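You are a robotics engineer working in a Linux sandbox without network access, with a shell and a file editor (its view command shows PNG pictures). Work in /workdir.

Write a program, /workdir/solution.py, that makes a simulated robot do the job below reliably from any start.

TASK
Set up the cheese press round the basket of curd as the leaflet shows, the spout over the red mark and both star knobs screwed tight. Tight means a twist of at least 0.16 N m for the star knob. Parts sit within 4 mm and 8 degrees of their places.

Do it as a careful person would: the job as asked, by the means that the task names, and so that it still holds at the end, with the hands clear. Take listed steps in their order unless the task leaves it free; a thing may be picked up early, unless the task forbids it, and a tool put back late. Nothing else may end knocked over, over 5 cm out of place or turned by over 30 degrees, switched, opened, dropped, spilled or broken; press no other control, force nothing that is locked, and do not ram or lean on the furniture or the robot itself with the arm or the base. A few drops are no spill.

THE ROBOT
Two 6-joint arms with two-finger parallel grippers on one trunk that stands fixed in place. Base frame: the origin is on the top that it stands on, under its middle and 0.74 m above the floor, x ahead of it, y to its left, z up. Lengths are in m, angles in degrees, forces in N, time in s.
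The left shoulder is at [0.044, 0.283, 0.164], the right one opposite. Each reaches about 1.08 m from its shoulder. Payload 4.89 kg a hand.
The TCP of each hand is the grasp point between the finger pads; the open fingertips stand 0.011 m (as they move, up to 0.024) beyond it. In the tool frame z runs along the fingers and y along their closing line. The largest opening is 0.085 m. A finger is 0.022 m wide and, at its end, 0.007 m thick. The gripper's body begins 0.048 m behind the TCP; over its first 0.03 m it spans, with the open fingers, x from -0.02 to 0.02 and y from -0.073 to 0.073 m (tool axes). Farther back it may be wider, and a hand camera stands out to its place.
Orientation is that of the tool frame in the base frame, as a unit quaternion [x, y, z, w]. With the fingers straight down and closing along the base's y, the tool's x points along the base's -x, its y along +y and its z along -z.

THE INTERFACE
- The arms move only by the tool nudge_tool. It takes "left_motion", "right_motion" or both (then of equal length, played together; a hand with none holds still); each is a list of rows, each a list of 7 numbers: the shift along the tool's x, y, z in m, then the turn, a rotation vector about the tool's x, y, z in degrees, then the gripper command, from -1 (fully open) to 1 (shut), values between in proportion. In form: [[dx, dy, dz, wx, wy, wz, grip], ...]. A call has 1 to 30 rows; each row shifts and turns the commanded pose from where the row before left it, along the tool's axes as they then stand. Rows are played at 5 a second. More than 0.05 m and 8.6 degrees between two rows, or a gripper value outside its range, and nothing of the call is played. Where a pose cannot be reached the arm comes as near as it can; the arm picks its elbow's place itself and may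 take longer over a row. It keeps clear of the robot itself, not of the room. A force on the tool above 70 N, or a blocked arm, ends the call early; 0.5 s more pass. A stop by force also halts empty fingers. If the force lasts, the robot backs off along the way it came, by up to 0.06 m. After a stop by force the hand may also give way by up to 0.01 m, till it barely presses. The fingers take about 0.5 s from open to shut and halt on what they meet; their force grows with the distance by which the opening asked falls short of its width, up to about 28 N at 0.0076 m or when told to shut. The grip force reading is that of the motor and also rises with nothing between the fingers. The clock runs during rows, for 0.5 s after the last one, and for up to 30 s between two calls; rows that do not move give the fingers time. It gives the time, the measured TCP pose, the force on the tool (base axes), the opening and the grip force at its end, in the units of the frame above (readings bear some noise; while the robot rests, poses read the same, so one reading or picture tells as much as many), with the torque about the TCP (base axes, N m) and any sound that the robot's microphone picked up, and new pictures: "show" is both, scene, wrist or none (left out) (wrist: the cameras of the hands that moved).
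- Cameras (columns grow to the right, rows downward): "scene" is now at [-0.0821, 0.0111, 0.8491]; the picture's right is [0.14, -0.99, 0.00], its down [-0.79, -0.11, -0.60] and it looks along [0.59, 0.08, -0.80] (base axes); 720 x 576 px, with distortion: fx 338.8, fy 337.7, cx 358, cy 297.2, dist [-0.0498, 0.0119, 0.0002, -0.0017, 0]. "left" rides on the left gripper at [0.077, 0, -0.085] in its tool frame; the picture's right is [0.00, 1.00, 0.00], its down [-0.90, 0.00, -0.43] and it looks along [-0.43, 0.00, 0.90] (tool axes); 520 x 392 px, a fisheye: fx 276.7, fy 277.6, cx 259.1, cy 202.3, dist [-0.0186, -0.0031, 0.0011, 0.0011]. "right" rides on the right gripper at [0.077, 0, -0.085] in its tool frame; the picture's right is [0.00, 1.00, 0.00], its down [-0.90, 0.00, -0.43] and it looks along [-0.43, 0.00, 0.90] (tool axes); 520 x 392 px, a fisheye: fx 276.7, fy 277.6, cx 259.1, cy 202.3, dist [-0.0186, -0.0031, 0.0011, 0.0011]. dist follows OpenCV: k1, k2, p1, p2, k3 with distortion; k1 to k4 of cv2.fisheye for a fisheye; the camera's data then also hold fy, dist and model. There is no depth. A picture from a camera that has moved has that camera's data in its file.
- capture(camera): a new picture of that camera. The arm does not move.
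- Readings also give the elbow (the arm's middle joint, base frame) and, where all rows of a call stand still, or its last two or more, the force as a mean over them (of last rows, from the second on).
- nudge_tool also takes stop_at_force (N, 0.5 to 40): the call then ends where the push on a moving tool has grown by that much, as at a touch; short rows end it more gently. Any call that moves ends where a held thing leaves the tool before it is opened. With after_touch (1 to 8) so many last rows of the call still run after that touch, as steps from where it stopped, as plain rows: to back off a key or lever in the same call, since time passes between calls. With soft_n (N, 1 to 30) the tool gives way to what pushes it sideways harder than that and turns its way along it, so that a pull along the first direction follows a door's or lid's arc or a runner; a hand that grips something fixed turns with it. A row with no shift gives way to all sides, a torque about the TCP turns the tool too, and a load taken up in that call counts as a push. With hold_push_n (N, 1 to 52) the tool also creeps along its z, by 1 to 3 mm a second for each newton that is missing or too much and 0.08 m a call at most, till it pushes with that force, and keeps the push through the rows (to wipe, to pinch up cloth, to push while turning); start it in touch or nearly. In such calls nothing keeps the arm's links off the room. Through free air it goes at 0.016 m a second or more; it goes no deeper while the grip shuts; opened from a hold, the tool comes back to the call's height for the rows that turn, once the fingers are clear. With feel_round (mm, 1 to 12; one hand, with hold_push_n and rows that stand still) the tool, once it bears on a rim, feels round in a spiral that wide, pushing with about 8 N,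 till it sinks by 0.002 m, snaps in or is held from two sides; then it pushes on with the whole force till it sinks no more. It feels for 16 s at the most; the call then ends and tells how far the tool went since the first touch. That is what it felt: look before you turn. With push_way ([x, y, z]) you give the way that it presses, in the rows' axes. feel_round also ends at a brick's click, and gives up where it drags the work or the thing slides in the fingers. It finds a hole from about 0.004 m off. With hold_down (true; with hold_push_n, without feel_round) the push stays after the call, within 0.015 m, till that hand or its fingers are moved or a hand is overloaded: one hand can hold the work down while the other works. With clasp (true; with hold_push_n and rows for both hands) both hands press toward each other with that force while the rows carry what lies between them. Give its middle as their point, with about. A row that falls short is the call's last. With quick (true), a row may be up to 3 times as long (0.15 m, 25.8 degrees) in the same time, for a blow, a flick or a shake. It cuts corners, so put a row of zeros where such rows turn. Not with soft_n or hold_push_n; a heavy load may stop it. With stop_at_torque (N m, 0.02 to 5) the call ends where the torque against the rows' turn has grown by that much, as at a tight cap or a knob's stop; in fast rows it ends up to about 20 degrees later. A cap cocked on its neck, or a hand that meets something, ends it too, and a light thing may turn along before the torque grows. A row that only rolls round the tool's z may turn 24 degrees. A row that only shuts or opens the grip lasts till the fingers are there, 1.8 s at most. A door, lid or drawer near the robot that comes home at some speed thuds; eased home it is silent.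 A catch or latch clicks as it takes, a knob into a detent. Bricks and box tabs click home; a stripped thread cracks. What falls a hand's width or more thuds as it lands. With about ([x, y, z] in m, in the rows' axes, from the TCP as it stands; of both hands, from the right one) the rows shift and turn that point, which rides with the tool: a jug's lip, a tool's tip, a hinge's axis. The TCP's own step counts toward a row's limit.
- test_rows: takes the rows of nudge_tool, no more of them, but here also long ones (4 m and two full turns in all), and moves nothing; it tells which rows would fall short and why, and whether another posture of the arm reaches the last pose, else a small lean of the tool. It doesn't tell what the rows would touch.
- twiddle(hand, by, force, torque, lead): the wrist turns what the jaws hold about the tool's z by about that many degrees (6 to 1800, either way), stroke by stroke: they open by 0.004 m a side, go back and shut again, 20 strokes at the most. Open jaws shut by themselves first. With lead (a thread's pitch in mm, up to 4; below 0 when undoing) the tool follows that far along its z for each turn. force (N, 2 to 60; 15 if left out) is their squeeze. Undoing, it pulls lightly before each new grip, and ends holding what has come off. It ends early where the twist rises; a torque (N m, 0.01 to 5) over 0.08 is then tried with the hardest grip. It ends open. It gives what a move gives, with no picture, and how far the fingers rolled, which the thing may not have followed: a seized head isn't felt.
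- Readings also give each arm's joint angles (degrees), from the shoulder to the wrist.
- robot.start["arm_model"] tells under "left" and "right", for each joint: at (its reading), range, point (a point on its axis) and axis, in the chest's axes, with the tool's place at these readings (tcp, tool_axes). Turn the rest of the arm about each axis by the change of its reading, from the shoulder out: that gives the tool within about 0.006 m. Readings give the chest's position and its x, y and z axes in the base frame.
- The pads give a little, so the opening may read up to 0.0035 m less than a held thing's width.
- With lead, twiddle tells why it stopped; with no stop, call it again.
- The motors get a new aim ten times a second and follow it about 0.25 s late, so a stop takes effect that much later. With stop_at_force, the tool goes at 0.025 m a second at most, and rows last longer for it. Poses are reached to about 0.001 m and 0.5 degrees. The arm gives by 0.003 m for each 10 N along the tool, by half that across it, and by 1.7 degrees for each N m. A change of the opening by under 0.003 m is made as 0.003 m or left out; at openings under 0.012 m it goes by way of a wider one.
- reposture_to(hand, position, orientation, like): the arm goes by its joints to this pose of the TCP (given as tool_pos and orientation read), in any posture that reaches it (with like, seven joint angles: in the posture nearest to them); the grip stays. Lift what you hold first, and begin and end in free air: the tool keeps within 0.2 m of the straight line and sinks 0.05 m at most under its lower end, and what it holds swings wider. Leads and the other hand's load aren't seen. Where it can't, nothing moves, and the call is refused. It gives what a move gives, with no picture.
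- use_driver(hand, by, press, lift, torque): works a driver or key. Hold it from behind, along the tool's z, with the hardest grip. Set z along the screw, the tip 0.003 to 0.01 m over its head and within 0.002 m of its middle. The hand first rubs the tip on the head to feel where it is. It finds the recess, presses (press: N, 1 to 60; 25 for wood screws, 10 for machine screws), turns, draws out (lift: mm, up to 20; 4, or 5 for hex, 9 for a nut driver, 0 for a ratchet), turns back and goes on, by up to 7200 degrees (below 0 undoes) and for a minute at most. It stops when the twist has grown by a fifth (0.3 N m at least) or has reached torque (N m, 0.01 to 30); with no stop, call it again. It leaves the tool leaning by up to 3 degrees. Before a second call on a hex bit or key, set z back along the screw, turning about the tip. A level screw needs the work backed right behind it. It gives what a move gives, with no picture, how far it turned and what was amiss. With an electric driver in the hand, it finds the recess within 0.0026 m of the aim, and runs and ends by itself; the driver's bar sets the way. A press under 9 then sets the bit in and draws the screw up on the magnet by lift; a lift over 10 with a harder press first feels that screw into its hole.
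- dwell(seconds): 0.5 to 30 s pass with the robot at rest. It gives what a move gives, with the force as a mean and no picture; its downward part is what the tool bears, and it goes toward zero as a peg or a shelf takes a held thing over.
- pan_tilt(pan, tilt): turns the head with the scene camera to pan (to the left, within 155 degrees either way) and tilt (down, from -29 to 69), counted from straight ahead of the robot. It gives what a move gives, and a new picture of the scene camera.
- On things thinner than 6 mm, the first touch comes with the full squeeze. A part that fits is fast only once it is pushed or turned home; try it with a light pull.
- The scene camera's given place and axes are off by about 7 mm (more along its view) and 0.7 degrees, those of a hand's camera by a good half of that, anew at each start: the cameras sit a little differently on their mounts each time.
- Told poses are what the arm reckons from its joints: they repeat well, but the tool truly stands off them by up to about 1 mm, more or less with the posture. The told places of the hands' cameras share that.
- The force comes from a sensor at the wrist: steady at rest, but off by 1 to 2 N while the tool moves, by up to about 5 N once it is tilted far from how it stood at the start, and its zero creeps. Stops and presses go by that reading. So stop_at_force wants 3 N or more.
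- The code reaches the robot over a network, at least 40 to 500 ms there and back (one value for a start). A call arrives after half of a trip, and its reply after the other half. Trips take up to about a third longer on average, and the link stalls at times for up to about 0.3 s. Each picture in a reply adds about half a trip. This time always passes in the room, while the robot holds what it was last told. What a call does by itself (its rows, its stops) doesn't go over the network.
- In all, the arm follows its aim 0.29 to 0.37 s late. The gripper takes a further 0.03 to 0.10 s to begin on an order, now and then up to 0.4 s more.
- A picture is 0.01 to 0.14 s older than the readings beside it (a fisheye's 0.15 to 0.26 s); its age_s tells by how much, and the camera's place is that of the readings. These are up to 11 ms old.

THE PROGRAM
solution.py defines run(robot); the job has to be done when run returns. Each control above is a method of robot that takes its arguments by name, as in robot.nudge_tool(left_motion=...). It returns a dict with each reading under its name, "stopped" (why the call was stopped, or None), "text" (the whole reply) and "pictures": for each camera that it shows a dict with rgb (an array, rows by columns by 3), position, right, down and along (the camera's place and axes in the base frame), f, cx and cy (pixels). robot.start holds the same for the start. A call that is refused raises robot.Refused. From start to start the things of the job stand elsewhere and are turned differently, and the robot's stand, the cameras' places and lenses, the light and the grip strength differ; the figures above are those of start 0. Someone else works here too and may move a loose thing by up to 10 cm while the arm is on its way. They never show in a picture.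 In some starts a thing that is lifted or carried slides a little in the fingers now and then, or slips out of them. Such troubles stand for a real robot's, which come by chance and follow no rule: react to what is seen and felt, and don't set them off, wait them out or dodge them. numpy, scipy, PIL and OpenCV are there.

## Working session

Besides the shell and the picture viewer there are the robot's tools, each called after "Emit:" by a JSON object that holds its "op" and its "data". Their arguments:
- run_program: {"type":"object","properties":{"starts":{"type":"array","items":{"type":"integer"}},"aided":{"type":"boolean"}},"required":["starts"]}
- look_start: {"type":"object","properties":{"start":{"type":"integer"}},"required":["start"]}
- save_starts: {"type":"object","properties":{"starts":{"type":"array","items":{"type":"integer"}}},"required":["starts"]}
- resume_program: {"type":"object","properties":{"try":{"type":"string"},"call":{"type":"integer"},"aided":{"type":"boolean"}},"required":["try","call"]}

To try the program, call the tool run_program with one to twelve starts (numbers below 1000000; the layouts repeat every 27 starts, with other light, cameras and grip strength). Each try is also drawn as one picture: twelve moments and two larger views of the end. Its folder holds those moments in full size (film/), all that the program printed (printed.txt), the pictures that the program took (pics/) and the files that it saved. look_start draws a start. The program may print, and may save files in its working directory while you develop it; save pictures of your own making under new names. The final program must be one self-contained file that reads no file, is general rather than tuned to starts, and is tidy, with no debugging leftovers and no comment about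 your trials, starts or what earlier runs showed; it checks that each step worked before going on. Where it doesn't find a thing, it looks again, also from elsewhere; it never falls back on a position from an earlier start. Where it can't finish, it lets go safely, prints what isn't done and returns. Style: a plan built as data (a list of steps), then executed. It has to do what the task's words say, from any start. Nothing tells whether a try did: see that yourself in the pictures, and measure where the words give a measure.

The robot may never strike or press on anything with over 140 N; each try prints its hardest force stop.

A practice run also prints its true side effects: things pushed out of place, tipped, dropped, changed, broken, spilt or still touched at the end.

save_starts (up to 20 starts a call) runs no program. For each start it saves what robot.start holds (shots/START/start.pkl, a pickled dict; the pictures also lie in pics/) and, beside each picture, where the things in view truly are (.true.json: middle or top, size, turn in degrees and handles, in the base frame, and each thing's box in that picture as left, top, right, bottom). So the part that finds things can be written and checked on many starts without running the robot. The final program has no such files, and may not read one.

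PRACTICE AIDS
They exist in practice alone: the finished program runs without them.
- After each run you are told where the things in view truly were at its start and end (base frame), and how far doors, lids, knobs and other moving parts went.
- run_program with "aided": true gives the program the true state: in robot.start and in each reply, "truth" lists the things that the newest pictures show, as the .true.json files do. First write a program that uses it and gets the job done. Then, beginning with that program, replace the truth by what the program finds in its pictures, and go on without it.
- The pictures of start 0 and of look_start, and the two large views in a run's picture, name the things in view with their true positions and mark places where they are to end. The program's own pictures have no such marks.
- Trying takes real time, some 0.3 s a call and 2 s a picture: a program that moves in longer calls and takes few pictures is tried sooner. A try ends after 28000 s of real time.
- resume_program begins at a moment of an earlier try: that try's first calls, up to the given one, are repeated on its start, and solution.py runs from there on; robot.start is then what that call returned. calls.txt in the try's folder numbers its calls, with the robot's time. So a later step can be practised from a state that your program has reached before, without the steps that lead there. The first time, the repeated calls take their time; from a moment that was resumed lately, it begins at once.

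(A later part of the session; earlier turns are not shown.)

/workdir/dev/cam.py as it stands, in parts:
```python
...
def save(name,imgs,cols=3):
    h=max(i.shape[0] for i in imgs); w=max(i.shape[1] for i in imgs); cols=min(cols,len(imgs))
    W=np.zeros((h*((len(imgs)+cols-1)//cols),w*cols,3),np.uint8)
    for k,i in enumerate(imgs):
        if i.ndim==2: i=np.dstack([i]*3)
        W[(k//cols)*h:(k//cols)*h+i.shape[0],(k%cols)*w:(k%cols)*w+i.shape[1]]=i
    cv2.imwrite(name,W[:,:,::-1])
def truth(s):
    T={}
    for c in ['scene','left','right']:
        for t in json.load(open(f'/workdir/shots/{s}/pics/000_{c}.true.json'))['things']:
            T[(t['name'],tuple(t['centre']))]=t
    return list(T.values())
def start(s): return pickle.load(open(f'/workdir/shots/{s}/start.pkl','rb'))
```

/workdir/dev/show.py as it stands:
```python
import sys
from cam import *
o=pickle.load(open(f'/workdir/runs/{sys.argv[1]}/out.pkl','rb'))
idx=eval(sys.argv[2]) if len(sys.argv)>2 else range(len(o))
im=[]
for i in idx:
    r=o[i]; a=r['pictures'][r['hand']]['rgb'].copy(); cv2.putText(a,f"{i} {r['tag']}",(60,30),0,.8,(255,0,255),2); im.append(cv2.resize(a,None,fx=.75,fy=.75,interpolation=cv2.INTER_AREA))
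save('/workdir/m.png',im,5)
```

View /workdir/start0/pics/000_scene.png

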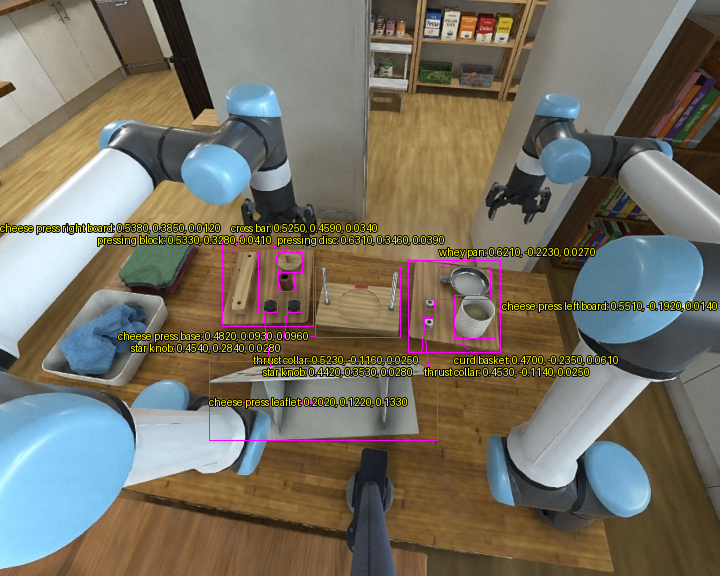

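```bash
cd /workdir/dev; python show.py 010_start19; python - <<'E'
from cam import *
o=pickle.load(open('/workdir/runs/010_start19/out.pkl','rb'))
print([(i,r['tag'],r['hand']) for i,r in enumerate(o)])
print(o[0].keys()); print({k:(v if k!='rgb' else v.shape) for k,v in o[0]['pictures'][o[0]['hand']].items()})
print(o[0]['truth'][:3])
s=start(19); print(s.keys()); print({k:(v if k!='rgb' else v.shape) for k,v in s['pictures']['scene'].items()})
for t in truth(19): print(t)
E
cat /workdir/runs/010_start19/printed.txt | head -80
```

```text
[(0, 'pan', 'right'), (1, 'pan', 'right'), (2, 'pan done', 'right'), (3, 'basket', 'right'), (4, 'basket done', 'right'), (5, 'disc hover', 'left'), (6, 'disc grip', 'left'), (7, 'disc lifted', 'left'), (8, 'disc above', 'left'), (9, 'disc pre', 'left'), (10, 'disc set', 'left'), (11, 'disc done', 'left'), (12, 'block hover', 'left'), (13, 'block grip', 'left'), (14, 'block lifted', 'left'), (15, 'block above', 'left'), (16, 'block pre', 'left'), (17, 'block set', 'left'), (18, 'block done', 'left'), (19, 'bar hover', 'left'), (20, 'bar grip', 'left'), (21, 'bar lifted', 'left'), (22, 'bar above', 'left'), (23, 'bar pre', 'left')]
dict_keys(['stopped', 'text', 'taken', 'truth', 'pictures', 'read', 'tag', 'hand'])
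{'position': array([ 0.5436, -0.24  ,  0.1737]), 'right': array([-3.e-04,  1.e+00, -3.e-04]), 'down': array([9.031e-01, 5.000e-04, 4.294e-01]), 'along': array([ 4.294e-01, -2.000e-04, -9.031e-01]), 'f': 276.7, 'cx': 259.1, 'cy': 202.3, 'fy': 277.6, 'dist': array([-0.0186, -0.0031,  0.0011,  0.0011]), 'model': 'fisheye', 'age_s': 0.187, 'rgb': (392, 520, 3)}
[{'name': 'cheese press base', 'centre': [0.482, 0.092, 0.096], 'size': [0.24, 0.156, 0.191], 'yaw': 103.0, 'tilt': 0, 'foot_top_z': [0.0, 0.191]}, {'name': 'whey pan', 'centre': [0.62, -0.242, 0.027], 'size': [0.123, 0.154, 0.022], 'yaw': -176.0, 'tilt': 0, 'foot_top_z': [0.016, 0.038]}, {'name': 'curd basket', 'centre': [0.472, -0.268, 0.061], 'size': [0.09, 0.09, 0.09], 'yaw': 94.0, 'tilt': 0, 'foot_top_z': [0.016, 0.106]}]
dict_keys(['stopped', 'text', 'time', 'left_tool_pos', 'left_orientation', 'left_wrist_force', 'left_moment', 'left_finger_gap', 'left_grip_force', 'left_joint angles', 'left_elbow', 'right_tool_pos', 'right_orientation', 'right_wrist_force', 'right_moment', 'right_finger_gap', 'right_grip_force', 'right_joint angles', 'right_elbow', 'chest position', 'chest axes', 'head pan, tilt', 'pictures', 'arm_model'])
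{'position': array([-0.0809,  0.0095,  0.8505]), 'right': array([ 0.1183, -0.993 ,  0.    ]), 'down': array([-0.7867, -0.0937, -0.6102]), 'along': array([ 0.6059,  0.0722, -0.7922]), 'f': 296.3, 'cx': 358.0, 'cy': 297.2, 'fy': 295.3, 'dist': array([-0.0498,  0.0119,  0.0002, -0.0017,  0.    ]), 'model': 'radial', 'age_s': 0.055, 'rgb': (576, 720, 3)}
{'name': 'cheese press base', 'centre': [0.482, 0.092, 0.096], 'size': [0.24, 0.156, 0.191], 'yaw': 103.0, 'tilt': 0, 'foot_top_z': [0.0, 0.191], 'box': [362, 25, 565, 193]}
{'name': 'whey pan', 'centre': [0.62, -0.242, 0.027], 'size': [0.123, 0.154, 0.022], 'yaw': -176.0, 'tilt': 0, 'foot_top_z': [0.016, 0.038], 'box': [160, 163, 275, 252]}
{'name': 'curd basket', 'centre': [0.472, -0.268, 0.061], 'size': [0.09, 0.09, 0.09], 'yaw': 94.0, 'tilt': 0, 'foot_top_z': [0.016, 0.106], 'box': [119, 48, 229, 152]}
{'name': 'pressing disc', 'centre': [0.627, 0.353, 0.039], 'size': [0.08, 0.08, 0.046], 'yaw': 95.0, 'tilt': 0, 'foot_top_z': [0.016, 0.062], 'box': [508, 189, 535, 227]}
{'name': 'pressing block', 'centre': [0.528, 0.345, 0.041], 'size': [0.04, 0.04, 0.05], 'yaw': 95.0, 'tilt': 0, 'foot_top_z': [0.016, 0.066], 'box': [524, 149, 553, 181]}
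{'name': 'cross bar', 'centre': [0.532, 0.475, 0.034], 'size': [0.236, 0.04, 0.02], 'yaw': -175.0, 'tilt': 0, 'foot_top_z': [0.024, 0.044], 'box': [535, 123, 565, 221]}
{'name': 'thrust collar', 'centre': [0.513, -0.144, 0.025], 'size': [0.026, 0.025, 0.018], 'yaw': 94.0, 'tilt': 0, 'foot_top_z': [0.016, 0.034], 'box': [281, 115, 305, 139]}
{'name': 'thrust collar', 'centre': [0.443, -0.149, 0.025], 'size': [0.026, 0.025, 0.018], 'yaw': 94.0, 'tilt': 0, 'foot_top_z': [0.016, 0.034], 'box': [278, 58, 303, 81]}
{'name': 'star knob', 'centre': [0.446, 0.308, 0.028], 'size': [0.04, 0.035, 0.024], 'yaw': 95.0, 'tilt': 0, 'foot_top_z': [0.016, 0.04], 'box': [523, 102, 545, 128]}
{'name': 'star knob', 'centre': [0.44, 0.377, 0.028], 'size': [0.04, 0.035, 0.024], 'yaw': 95.0, 'tilt': 0, 'foot_top_z': [0.016, 0.04], 'box': [540, 106, 560, 134]}
{'name': 'cheese press left board', 'centre': [0.548, -0.217, 0.014], 'size': [0.255, 0.3, 0.028], 'yaw': 94.0, 'tilt': 0, 'foot_top_z': [0.0, 0.028], 'box': [113, 30, 339, 254]}
{'name': 'cheese press right board', 'centre': [0.538, 0.401, 0.012], 'size': [0.255, 0.3, 0.024], 'yaw': 95.0, 'tilt': 0, 'foot_top_z': [0.0, 0.024], 'box': [470, 60, 565, 238]}
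{'name': 'cheese press leaflet', 'centre': [0.227, 0.067, 0.133], 'size': [0.42, 0.193, 0.265], 'yaw': 91.0, 'tilt': 0, 'foot_top_z': [0.0, 0.265], 'box': [283, -105, 544, 65]}
[([0.62, -0.242, 0.027], -176.0, 0, [0.016, 0.038])]
grip           t=15.8 p=[0.6254, -0.3177, 0.0516] F=[-0.2, 0.2, 0.6] M=[-0.05, -0.11, -0.01] gap=0.0044 gf=20.4 stop=None [] {"right joints allow a turn about the tool's z of": [180.0, -160.0]}
pan set        t=27.1 p=[0.4236, 0.0783, 0.0627] F=[0.3, 0.1, 1.0] M=[-0.03, 0.02, 0.02] gap=0.0044 gf=20.9 stop=stopped in row 9 (right hand): the force on the tool changed by as much as was asked; the commanded pose now lies on the row's line, as far along as the tool got ["stopped in row 9 (right hand): the force on the tool changed by as much as was asked; the commanded pose now lies on the row's line, as far along as the tool got"] {"right joints allow a turn about the tool's z of": [50.0, -290.0]}
[([0.496, 0.095, 0.038], 104.0, 0, [0.027, 0.049])]
[([0.472, -0.268, 0.061], 94.0, 0, [0.016, 0.106])]
grip           t=44.3 p=[0.4766, -0.3112, 0.1038] F=[-0.5, -0.1, 0.7] M=[-0.01, -0.15, 0.02] gap=0.0052 gf=21.3 stop=None [] {"right joints allow a turn about the tool's z of": [180.0, -160.0]}
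basket set     t=56.2 p=[0.4403, 0.0823, 0.1191] F=[0.3, -0.2, -1.0] M=[0.02, 0.04, 0.01] gap=0.0052 gf=21.6 stop=stopped in row 13 (right hand): the force on the tool changed by as much as was asked; the commanded pose now lies on the row's line, as far along as the tool got ["stopped in row 13 (right hand): the force on the tool changed by as much as was asked; the commanded pose now lies on the row's line, as far along as the tool got"] {"right joints allow a turn about the tool's z of": [50.0, -290.0]}
[([0.481, 0.093, 0.076], 12.0, 0, [0.031, 0.121])]
[([0.627, 0.353, 0.039], 95.0, 0, [0.016, 0.062])]
disc down      t=73.4 p=[0.6286, 0.3535, 0.0644] F=[-0.1, -0.1, 0.5] M=[0.01, -0.01, 0.01] gap=0.0404 gf=0.0 stop=None [] {"left joints allow a turn about the tool's z of": [160.0, -180.0]}
grip           t=74.6 p=[0.6287, 0.3538, 0.0656] F=[-0.4, 0.6, 2.2] M=[-0.03, -0.01, -0.01] gap=0.02 gf=22.9 stop=None [] {"left joints allow a turn about the tool's z of": [160.0, -180.0]}
lifted         t=77.2 p=[0.6286, 0.3536, 0.1106] F=[-0.1, -0.3, -1.3] M=[0.04, -0.01, -0.01] gap=0.02 gf=22.5 stop=None [] {}
[([0.627, 0.353, 0.084], 95.0, 0, [0.061, 0.107])]
pre            t=83.2 p=[0.4832, 0.0915, 0.1752] F=[0.3, 0.3, -0.1] M=[-0.03, 0.04, 0.0] gap=0.02 gf=22.8 stop=None [] {"left joints allow a turn about the tool's z of": [190.0, -150.0]}
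[([0.482, 0.091, 0.149], 95.0, 0, [0.126, 0.172])]
disc set       t=89.0 p=[0.4832, 0.0921, 0.1305] F=[0.1, 0.1, 0.8] M=[0.01, 0.02, 0.0] gap=0.02 gf=22.7 stop=stopped in row 25 (left hand): the force on the tool changed by as much as was asked; the commanded pose now lies on the row's line, as far along as the tool got ["stopped in row 25 (left hand): the force on the tool changed by as much as was asked; the commanded pose now lies on the row's line, as far along as the tool got"] {"left joints allow a turn about the tool's z of": [190.0, -150.0]}
rest           t=90.1 p=[0.4832, 0.0921, 0.1305] F=[-0.1, -0.4, 0.3] M=[0.08, -0.02, 0.0] gap=0.02 gf=22.7 stop=None [] {}
[([0.482, 0.092, 0.104], 95.0, 0, [0.081, 0.127])]
[([0.482, 0.092, 0.104], 95.0, 0, [0.081, 0.127])]
[([0.528, 0.345, 0.041], 95.0, 0, [0.016, 0.066])]
block down     t=104.8 p=[0.5279, 0.3456, 0.0703] F=[0.1, -0.3, 0.8] M=[0.05, 0.02, 0.0] gap=0.0608 gf=0.1 stop=None [] {"left joints allow a turn about the tool's z of": [160.0, -180.0]}
grip           t=106.0 p=[0.5279, 0.3455, 0.0703] F=[0.1, -0.5, 0.6] M=[0.08, 0.03, 0.01] gap=0.0396 gf=22.9 stop=None [] {"left joints allow a turn about the tool's z of": [160.0, -180.0]}
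lifted         t=108.4 p=[0.5282, 0.3457, 0.1101] F=[-0.1, -0.7, -0.3] M=[0.1, -0.01, -0.02] gap=0.0396 gf=22.8 stop=None [] {}
[([0.528, 0.345, 0.081], 96.0, 0, [0.056, 0.106])]
pre            t=114.2 p=[0.4826, 0.0931, 0.19] F=[0.1, -0.6, 0.0] M=[0.1, 0.01, -0.01] gap=0.0396 gf=22.3 stop=None [] {"left joints allow a turn about the tool's z of": [190.0, -150.0]}
[([0.482, 0.093, 0.161], 96.0, 0, [0.135, 0.186])]
block set      t=120.0 p=[0.4824, 0.0926, 0.1471] F=[-0.2, -0.2, 1.1] M=[0.06, -0.04, -0.01] gap=0.0396 gf=22.7 stop=stopped in row 24 (left hand): the force on the tool changed by as much as was asked; the commanded pose now lies on the row's line, as far along as the tool got ["stopped in row 24 (left hand): the force on the tool changed by as much as was asked; the commanded pose now lies on the row's line, as far along as the tool got"] {"left joints allow a turn about the tool's z of": [190.0, -150.0]}
rest           t=121.1 p=[0.4824, 0.0926, 0.1471] F=[-0.2, -0.4, 0.4] M=[0.07, -0.04, 0.0] gap=0.0396 gf=22.5 stop=None [] {}
[([0.482, 0.092, 0.118], 96.0, 0, [0.093, 0.143])]
[([0.482, 0.092, 0.118], 96.0, 0, [0.093, 0.143])]
[([0.532, 0.475, 0.034], -175.0, 0, [0.024, 0.044])]
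bar down       t=136.4 p=[0.532, 0.476, 0.0487] F=[0.2, -0.3, -0.2] M=[0.06, 0.03, 0.01] gap=0.0648 gf=0.0 stop=None [] {"left joints allow a turn about the tool's z of": [150.0, -190.0]}
grip           t=138.1 p=[0.532, 0.4759, 0.0489] F=[0.2, 0.1, 0.1] M=[-0.02, 0.0, -0.01] gap=0.04 gf=22.7 stop=None [] {"left joints allow a turn about the tool's z of": [150.0, -190.0]}
lifted         t=141.0 p=[0.5316, 0.4756, 0.1099] F=[-0.2, -0.4, -1.6] M=[0.07, -0.02, -0.04] gap=0.04 gf=22.7 stop=None [] {}
[([0.531, 0.475, 0.095], -175.0, 0, [0.085, 0.105])]
pre            t=147.5 p=[0.4829, 0.093, 0.2246] F=[-0.2, -0.6, -1.5] M=[0.1, -0.02, 0.0] gap=0.04 gf=22.9 stop=None [] {"left joints allow a turn about the tool's z of": [300.0, -40.0]}
[([0.483, 0.092, 0.21], -77.0, 1, [0.199, 0.221])]
```

View /workdir/m.png

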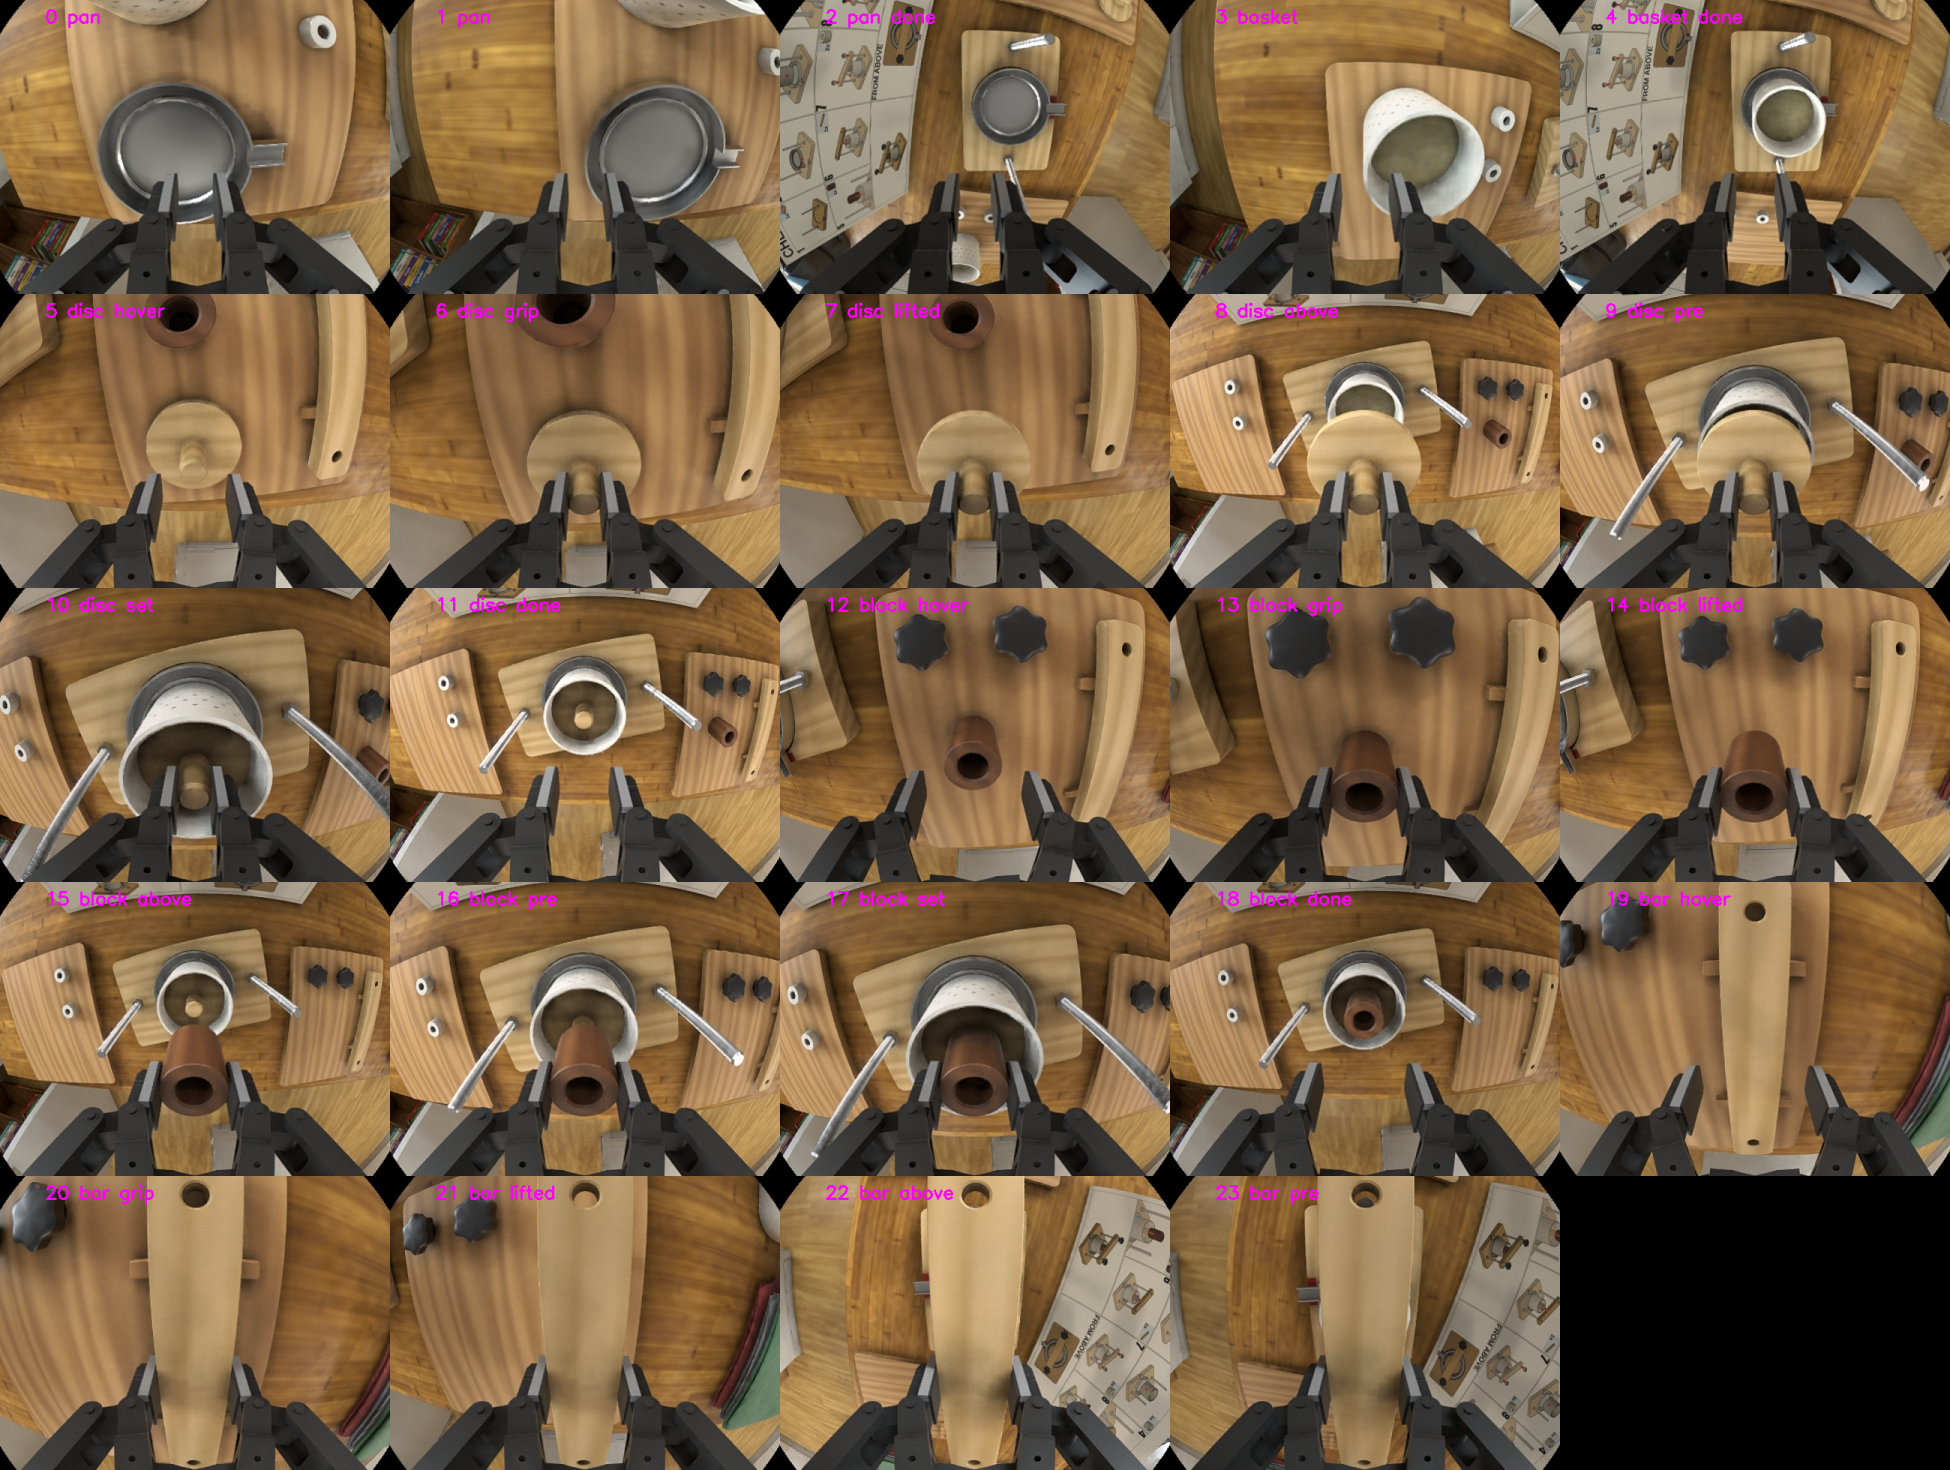

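```bash
cd /workdir/dev; python - <<'E'
from cam import *
ims=[]
for s in range(27):
    T=truth(s); st=start(s)
    p=[t for t in T if 'base' in t['name']][0]
    def f(n): return ' '.join('(%.2f,%.2f,%d)'%(t['centre'][0],t['centre'][1],t['yaw']) for t in T if n in t['name'])
    print(s,'P',f('base'),'leaf',f('leaflet'),'pan',f('pan'),'bar',f('cross'),'L',np.round(st['left_tool_pos'],2),'R',np.round(st['right_tool_pos'],2), st['head pan, tilt'])
    a=st['pictures']['scene']['rgb'].copy(); cv2.putText(a,str(s),(10,40),0,1.2,(255,0,255),3)
    if s in (0,1,2,3,4,5,7,11,14,17,22,25): ims.append(cv2.resize(a,None,fx=.68,fy=.68,interpolation=cv2.INTER_AREA))
save('/workdir/m.png',ims,4)
E
```

```text
0 P (0.48,0.09,92) leaf (0.20,0.12,101) pan (0.62,-0.22,179) bar (0.53,0.46,-170) L [0.41 0.24 0.35] R [ 0.65 -0.28  0.27] [8.1, 53.4]
1 P (0.41,-0.01,36) leaf (0.21,0.24,46) pan (0.21,-0.28,124) bar (0.68,0.27,131) L [0.49 0.27 0.35] R [ 0.65 -0.28  0.27] [-3.6, 61.5]
2 P (0.38,0.04,50) leaf (0.15,0.24,49) pan (0.20,-0.23,143) bar (0.62,0.30,132) L [0.33 0.2  0.36] R [ 0.65 -0.28  0.27] [4.5, 63.8]
3 P (0.34,0.04,45) leaf (0.17,0.26,48) pan (0.19,-0.25,130) bar (0.60,0.30,140) L [0.42 0.22 0.35] R [ 0.65 -0.28  0.27] [-3.2, 63.3]
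4 P (0.42,-0.01,47) leaf  pan (0.21,-0.28,129) bar (0.67,0.29,137) L [0.62 0.25 0.33] R [ 0.65 -0.28  0.27] [-6.6, 63.2]
5 P (0.39,0.03,57) leaf (0.20,0.23,47) pan (0.21,-0.29,127) bar (0.67,0.27,140) L [0.52 0.21 0.33] R [ 0.65 -0.28  0.27] [-14.5, 59.0]
6 P (0.38,0.04,40) leaf (0.21,0.23,46) pan (0.23,-0.25,137) bar (0.64,0.27,135) L [0.54 0.27 0.25] R [ 0.65 -0.28  0.27] [-7.8, 67.0]
7 P (0.33,0.01,27) leaf (0.17,0.22,45) pan (0.19,-0.29,139) bar (0.64,0.24,131) L [0.51 0.24 0.33] R [ 0.64 -0.14  0.27] [-10.3, 63.9]
8 P (0.55,0.11,102) leaf (0.23,0.12,99) pan (0.62,-0.21,-178) bar (0.55,0.47,-178) L [0.44 0.35 0.31] R [ 0.55 -0.09  0.26] [6.6, 51.0]
9 P (0.34,-0.01,47) leaf (0.17,0.22,43) pan (0.20,-0.30,134) bar (0.61,0.23,138) L [0.52 0.21 0.33] R [ 0.5  -0.26  0.35] [-9.4, 63.8]
10 P (0.51,0.09,94) leaf  pan (0.62,-0.23,-178) bar (0.53,0.47,175) L [0.54 0.37 0.34] R [ 0.54 -0.16  0.3 ] [7.2, 52.1]
11 P (0.39,0.05,40) leaf (0.17,0.25,42) pan (0.19,-0.25,132) bar (0.63,0.32,134) L [0.33 0.2  0.23] R [ 0.65 -0.28  0.27] [-0.7, 63.6]
12 P (0.37,0.04,48) leaf (0.16,0.23,43) pan (0.21,-0.26,135) bar (0.66,0.28,134) L [0.43 0.21 0.34] R [ 0.54 -0.14  0.26] [-2.4, 61.9]
13 P (0.52,0.08,85) leaf (0.22,0.08,97) pan (0.62,-0.22,-176) bar (0.53,0.45,175) L [0.47 0.31 0.29] R [ 0.55 -0.12  0.26] [3.7, 52.6]
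14 P (0.36,0.03,47) leaf (0.17,0.22,44) pan (0.21,-0.29,125) bar (0.65,0.26,135) L [0.49 0.27 0.36] R [ 0.51 -0.23  0.34] [-5.7, 62.1]
15 P (0.35,0.07,44) leaf (0.18,0.26,43) pan (0.20,-0.23,130) bar (0.62,0.29,137) L [0.37 0.2  0.43] R [ 0.65 -0.28  0.27] [-5.2, 64.0]
16 P (0.50,0.09,92) leaf (0.21,0.05,97) pan (0.62,-0.21,-178) bar (0.54,0.44,-176) L [0.5  0.25 0.3 ] R [ 0.54 -0.16  0.26] [6.7, 52.8]
17 P (0.38,0.01,50) leaf (0.19,0.23,47) pan (0.21,-0.28,128) bar (0.68,0.27,140) L [0.41 0.24 0.31] R [ 0.62 -0.2   0.27] [-6.7, 62.0]
18 P (0.40,-0.01,45) leaf (0.20,0.23,42) pan (0.23,-0.27,135) bar (0.65,0.24,135) L [0.53 0.19 0.33] R [ 0.65 -0.28  0.27] [-13.7, 60.8]
19 P (0.48,0.09,103) leaf (0.23,0.07,91) pan (0.62,-0.24,-176) bar (0.53,0.47,-175) L [0.48 0.29 0.36] R [ 0.53 -0.18  0.27] [6.8, 52.4]
20 P (0.35,0.03,32) leaf (0.17,0.26,55) pan (0.18,-0.27,134) bar (0.63,0.28,131) L [0.43 0.19 0.28] R [ 0.64 -0.14  0.27] [-4.8, 63.6]
21 P (0.35,0.04,48) leaf (0.17,0.26,49) pan (0.19,-0.24,137) bar (0.64,0.30,128) L [0.33 0.2  0.23] R [ 0.65 -0.28  0.27] [-0.9, 63.6]
22 P (0.32,0.06,31) leaf (0.15,0.24,53) pan (0.16,-0.26,130) bar (0.64,0.29,132) L [0.42 0.22 0.26] R [ 0.65 -0.28  0.27] [2.0, 64.2]
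23 P (0.42,-0.00,47) leaf (0.18,0.23,45) pan (0.23,-0.23,135) bar (0.67,0.27,137) L [0.56 0.26 0.28] R [ 0.65 -0.2   0.27] [-11.9, 65.6]
24 P (0.37,0.05,36) leaf (0.17,0.26,52) pan (0.17,-0.27,129) bar (0.62,0.30,138) L [0.41 0.24 0.35] R [ 0.65 -0.28  0.27] [-4.4, 64.5]
25 P (0.53,-0.33,79) leaf  pan (0.60,-0.66,-179) bar (0.52,0.06,-171) L [ 0.56 -0.01  0.31] R [ 0.26 -0.88  0.37] [-27.8, 45.1]
26 P (0.51,0.09,97) leaf (0.20,0.06,100) pan (0.62,-0.24,180) bar (0.53,0.46,-175) L [0.43 0.2  0.35] R [ 0.54 -0.16  0.31] [9.5, 52.5]
```

View /workdir/m.png

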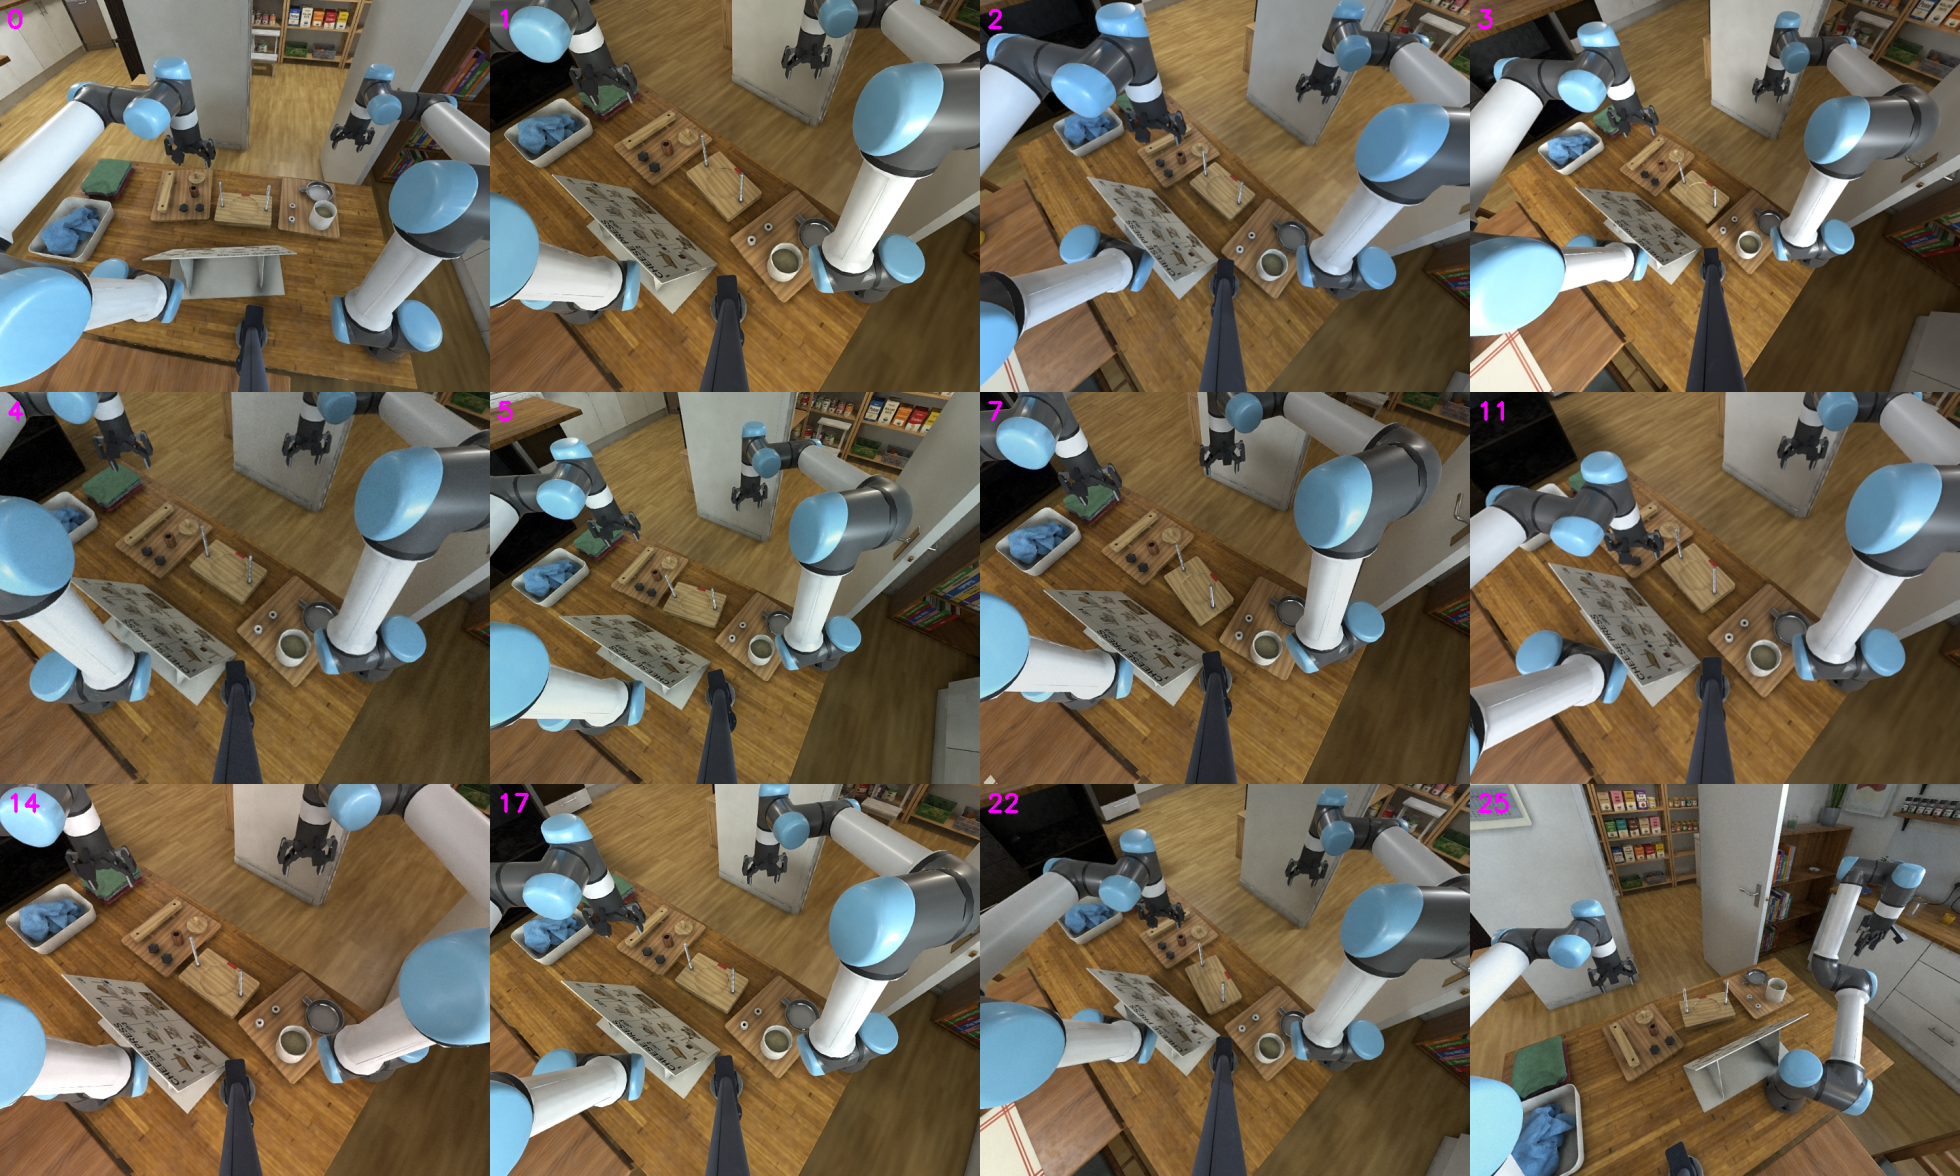

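```bash
cd /workdir/dev; python - <<'E'
from cam import *
for s in (0,1,2,5,9,13,19,22):
    st=start(s)
    for c in ('left','right'):
        p=st['pictures'][c]; g=p['rgb'].max(2)
        yy,xx=np.mgrid[:392,:520]; r=np.hypot(xx-p['cx'],yy-p['cy']); r2=np.hypot(xx-260,yy-196)
        prof=[int(np.median(g[(r>k)&(r<k+4)&(yy<200)])) for k in range(260,316,4)]
        print(s,c,p['f'],p['cx'],p['cy'],p['dist'],prof)
    print(st['pictures']['scene']['f'])
print(start(0)['text'])
print(start(0)['arm_model']['left'])
E
cat ba.py | head -70; sed -n 1,200p t10.py
```

```text
0 left 276.7 259.1 202.3 [-0.0186 -0.0031  0.0011  0.0011] [159, 163, 168, 171, 172, 170, 158, 157, 157, 156, 140, 0, 1, 1]
0 right 276.7 259.1 202.3 [-0.0186 -0.0031  0.0011  0.0011] [164, 164, 169, 185, 186, 185, 178, 172, 166, 165, 153, 1, 1, 0]
338.8
1 left 276.7 259.1 202.3 [-0.0186 -0.0031  0.0011  0.0011] [122, 126, 124, 129, 124, 113, 111, 106, 112, 127, 118, 1, 0, 0]
1 right 276.7 259.1 202.3 [-0.0186 -0.0031  0.0011  0.0011] [121, 120, 120, 120, 120, 119, 119, 119, 120, 121, 120, 1, 1, 1]
400.1
2 left 276.7 259.1 202.3 [-0.0186 -0.0031  0.0011  0.0011] [149, 130, 93, 108, 118, 135, 140, 145, 143, 141, 119, 0, 0, 0]
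2 right 276.7 259.1 202.3 [-0.0186 -0.0031  0.0011  0.0011] [153, 153, 153, 155, 157, 156, 156, 156, 155, 155, 150, 1, 1, 1]
324.4
5 left 276.7 259.1 202.3 [-0.0186 -0.0031  0.0011  0.0011] [136, 133, 134, 143, 147, 150, 155, 157, 156, 162, 144, 1, 0, 1]
5 right 276.7 259.1 202.3 [-0.0186 -0.0031  0.0011  0.0011] [154, 156, 155, 154, 154, 151, 151, 151, 150, 150, 149, 1, 1, 1]
311.7
9 left 276.7 259.1 202.3 [-0.0186 -0.0031  0.0011  0.0011] [123, 124, 125, 127, 132, 138, 142, 142, 145, 138, 90, 1, 1, 0]
9 right 276.7 259.1 202.3 [-0.0186 -0.0031  0.0011  0.0011] [148, 146, 144, 142, 146, 150, 147, 148, 152, 153, 112, 1, 1, 1]
361.9
13 left 276.7 259.1 202.3 [-0.0186 -0.0031  0.0011  0.0011] [147, 152, 151, 153, 162, 162, 165, 158, 150, 138, 116, 1, 0, 0]
13 right 276.7 259.1 202.3 [-0.0186 -0.0031  0.0011  0.0011] [116, 107, 108, 106, 101, 96, 97, 97, 93, 93, 86, 1, 0, 0]
320.2
19 left 276.7 259.1 202.3 [-0.0186 -0.0031  0.0011  0.0011] [142, 140, 142, 144, 149, 143, 149, 145, 132, 129, 121, 0, 0, 0]
19 right 276.7 259.1 202.3 [-0.0186 -0.0031  0.0011  0.0011] [142, 124, 113, 109, 108, 110, 109, 110, 111, 108, 102, 0, 0, 0]
296.3
22 left 276.7 259.1 202.3 [-0.0186 -0.0031  0.0011  0.0011] [149, 127, 112, 117, 148, 150, 151, 158, 157, 151, 147, 0, 0, 0]
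22 right 276.7 259.1 202.3 [-0.0186 -0.0031  0.0011  0.0011] [148, 146, 144, 142, 142, 141, 141, 141, 142, 142, 141, 0, 1, 0]
313.3
time: 0.0
left_tool_pos: [0.4072, 0.2441, 0.3474]
left_orientation: [0.0, 1.0, 0.0, 0.0]
left_wrist_force: [0.0, 0.0, 0.0]
left_moment: [0.0, 0.0, 0.0]
left_finger_gap: 0.0851
left_grip_force: 0.0
left_joint angles: [6.7, -17.3, 0.0, 104.4, 87.2, 90.0, 6.7]
left_elbow: [-0.0661, 0.4278, 0.5701]
right_tool_pos: [0.6539, -0.282, 0.2725]
right_orientation: [-0.001, 1.0, -0.001, 0.002]
right_wrist_force: [0.0, 0.0, 0.0]
right_moment: [0.0, 0.0, 0.0]
right_finger_gap: 0.0851
right_grip_force: 0.0
right_joint angles: [0.4, 14.6, 0.0, 84.4, 99.1, 90.1, 0.3]
right_elbow: [0.167, -0.4121, 0.575]
chest position: [-0.0002, 0.0002, 0.1642]
chest axes: [[1.0, 0.0, 0.0], [0.0, 1.0, 0.0], [0.0, 0.0, 1.0]]
head pan, tilt: [8.1, 53.4]
{'at': [6.73, -17.27, 0.0, 104.39, 87.15, 89.98, 6.72], 'range': [[-170.0, 170.0], [-95.0, 112.0], [0.0, 0.0], [2.0, 164.0], [-66.0, 273.0], [-170.0, 170.0], [-175.0, 175.0]], 'point': [[0.06, 0.42, 0.0], [0.0438, 0.283, 0.0], [0.0438, 0.283, 0.0], [-0.0661, 0.4278, 0.4059], [0.3227, 0.3819, 0.4256], [0.3078, 0.2558, 0.4256], [0.4072, 0.2441, 0.3256]], 'axis': [[0.0, 0.0, -1.0], [0.1172, 0.9931, 0.0], [0.0, 0.0, 0.0], [0.1172, 0.9931, 0.0], [-0.1172, -0.9931, 0.0], [0.9931, -0.1172, 0.0005], [-0.0004, 0.0004, 1.0]], 'slides': [False, False, False, False, False, False, False], 'tcp': [0.4072, 0.244, 0.1836], 'tool_axes': [[-1.0, 0.0003, -0.0004], [0.0003, 1.0, -0.0004], [0.0004, -0.0004, -1.0]]}
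from cam import *
from scipy.optimize import least_squares
def corrected(p,d):
    q=dict(p); A=axes(p)
    q['position']=p['position']+A@d[:3]
    A=A@Rot.from_rotvec(d[3:]).as_matrix()
    q['right'],q['down'],q['along']=A.T
    return q
def matches(ps):
    sift=cv2.SIFT_create(contrastThreshold=0.01)
    F=[]
    for p in ps:
        g=cv2.cvtColor(p['rgb'],cv2.COLOR_RGB2GRAY); m=np.full(g.shape,255,np.uint8); m[235:]=0
        k,d=sift.detectAndCompute(g,m); F.append((np.array([x.pt for x in k])-0.25,d))
    M=[]
    for i in range(len(ps)):
        for j in range(i):
            mm=[a for a,b in cv2.BFMatcher().knnMatch(F[i][1],F[j][1],k=2) if a.distance<.75*b.distance]
            if len(mm)<8: continue
            a=F[i][0][[m.queryIdx for m in mm]]; b=F[j][0][[m.trainIdx for m in mm]]
            if np.linalg.norm(ps[i]['position']-ps[j]['position'])<.02: continue
            e,X=tri(ps[i],ps[j],a,b); k=(abs(e)<12)&(X[:,2]>-.02)&(X[:,2]<.3)
            if k.sum()>4: M.append((i,j,a[k],b[k]))
    return M
def tri(p,q,a,b):
    u=ray(p,a); v=ray(q,b); u/=np.linalg.norm(u,axis=1)[:,None]; v/=np.linalg.norm(v,axis=1)[:,None]
    w=q['position']-p['position']; n=np.cross(u,v); nn=(n*n).sum(1)
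    s=(np.cross(w,v)*n).sum(1)/nn; t=(np.cross(w,u)*n).sum(1)/nn
    return (n@w)/np.sqrt(nn)/np.hypot(s,t)*277,(p['position']+u*s[:,None]+q['position']+v*t[:,None])/2
def calib(ps):
    M=matches(ps)
    def res(d):
        c=[corrected(p,d) for p in ps]
        return np.concatenate([tri(c[i],c[j],a,b)[0] for i,j,a,b in M]+[d[:3]/.004*.3,d[3:]/.007*.3])
    r=least_squares(res,np.zeros(6),loss='cauchy',f_scale=.4,x_scale=1e-3)
    c=[corrected(p,r.x) for p in ps]
    X=np.vstack([tri(c[i],c[j],a,b)[1][abs(tri(c[i],c[j],a,b)[0])<.5] for i,j,a,b in M])
    print('n',len(r.fun),'med',np.median(abs(r.fun)),'d mm',(r.x[:3]*1000).round(2),'deg',np.degrees(r.x[3:]).round(3))
    h,e=np.histogram(X[:,2],np.arange(-.008,.04,.002)); print(dict(zip((e[:-1]*1000+1).round(),h)))
    return r.x
if __name__=='__main__':
    np.set_printoptions(legacy='1.25')
    o=pickle.load(open('/workdir/runs/006_start19/out.pkl','rb'))
    P=[r['pictures'][r['hand']] for r in o]
    calib(P[0:7]); calib(P[0:10]); dl=calib(P[0:22]); calib(P[22:29]); dr=calib(P[22:29]+P[32:38]+P[40:])
    pickle.dump([corrected(p,dl if i<22 else dr) for i,p in enumerate(P)],open('P19.pkl','wb'))
exec(open('../src/a_head.py').read()+open('../src/b_body.py').read())
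from cam import truth,start
def D(hand,tool):
    side, along = SIDE[hand], tool[:3, 2]
    wrist = tool[:3, 3] - HAND * along - arm_base(hand)
    radius = np.hypot(wrist[0], wrist[1])
    heading = np.arctan2(wrist[1], wrist[0]) + side * np.arcsin(WRIST_OFFSET / radius)
    ahead, inward = arm_axes(hand, heading)
    link = side * np.cross(inward, along); link /= np.linalg.norm(link)
    return np.hypot((wrist - WRIST * link) @ ahead, wrist[2] - WRIST * link[2])
for s in range(27):
    T=truth(s); g=lambda n:[t for t in T if n in t['name']]
    if not g('bar'): print(s,'no bar'); continue
    t=g('bar')[0]; F=pose(*t['centre'][:2],0,t['yaw'])
    o=[]
    for roll in (0,5,10,20):
        o.append(min(D('right',F@pose(0,0,.049)@DOWN@twist(turn=(sg*roll,0,0))) for sg in (1,-1)))
    o2=[min(D('right',F@pose(sx*x,0,.049)@DOWN@twist(turn=(0,sg*p,0))) for sg in (1,-1) for sx in (1,-1)) for x,p in ((0,15),(0,30),(0,45),(.03,0),(.09,0))]
    print(s,t['centre'],t['yaw'],'roll',np.round((np.array(o)-.8155)*1000),'pitch15,30,45/off 3,9',np.round((np.array(o2)-.8155)*1000))
```

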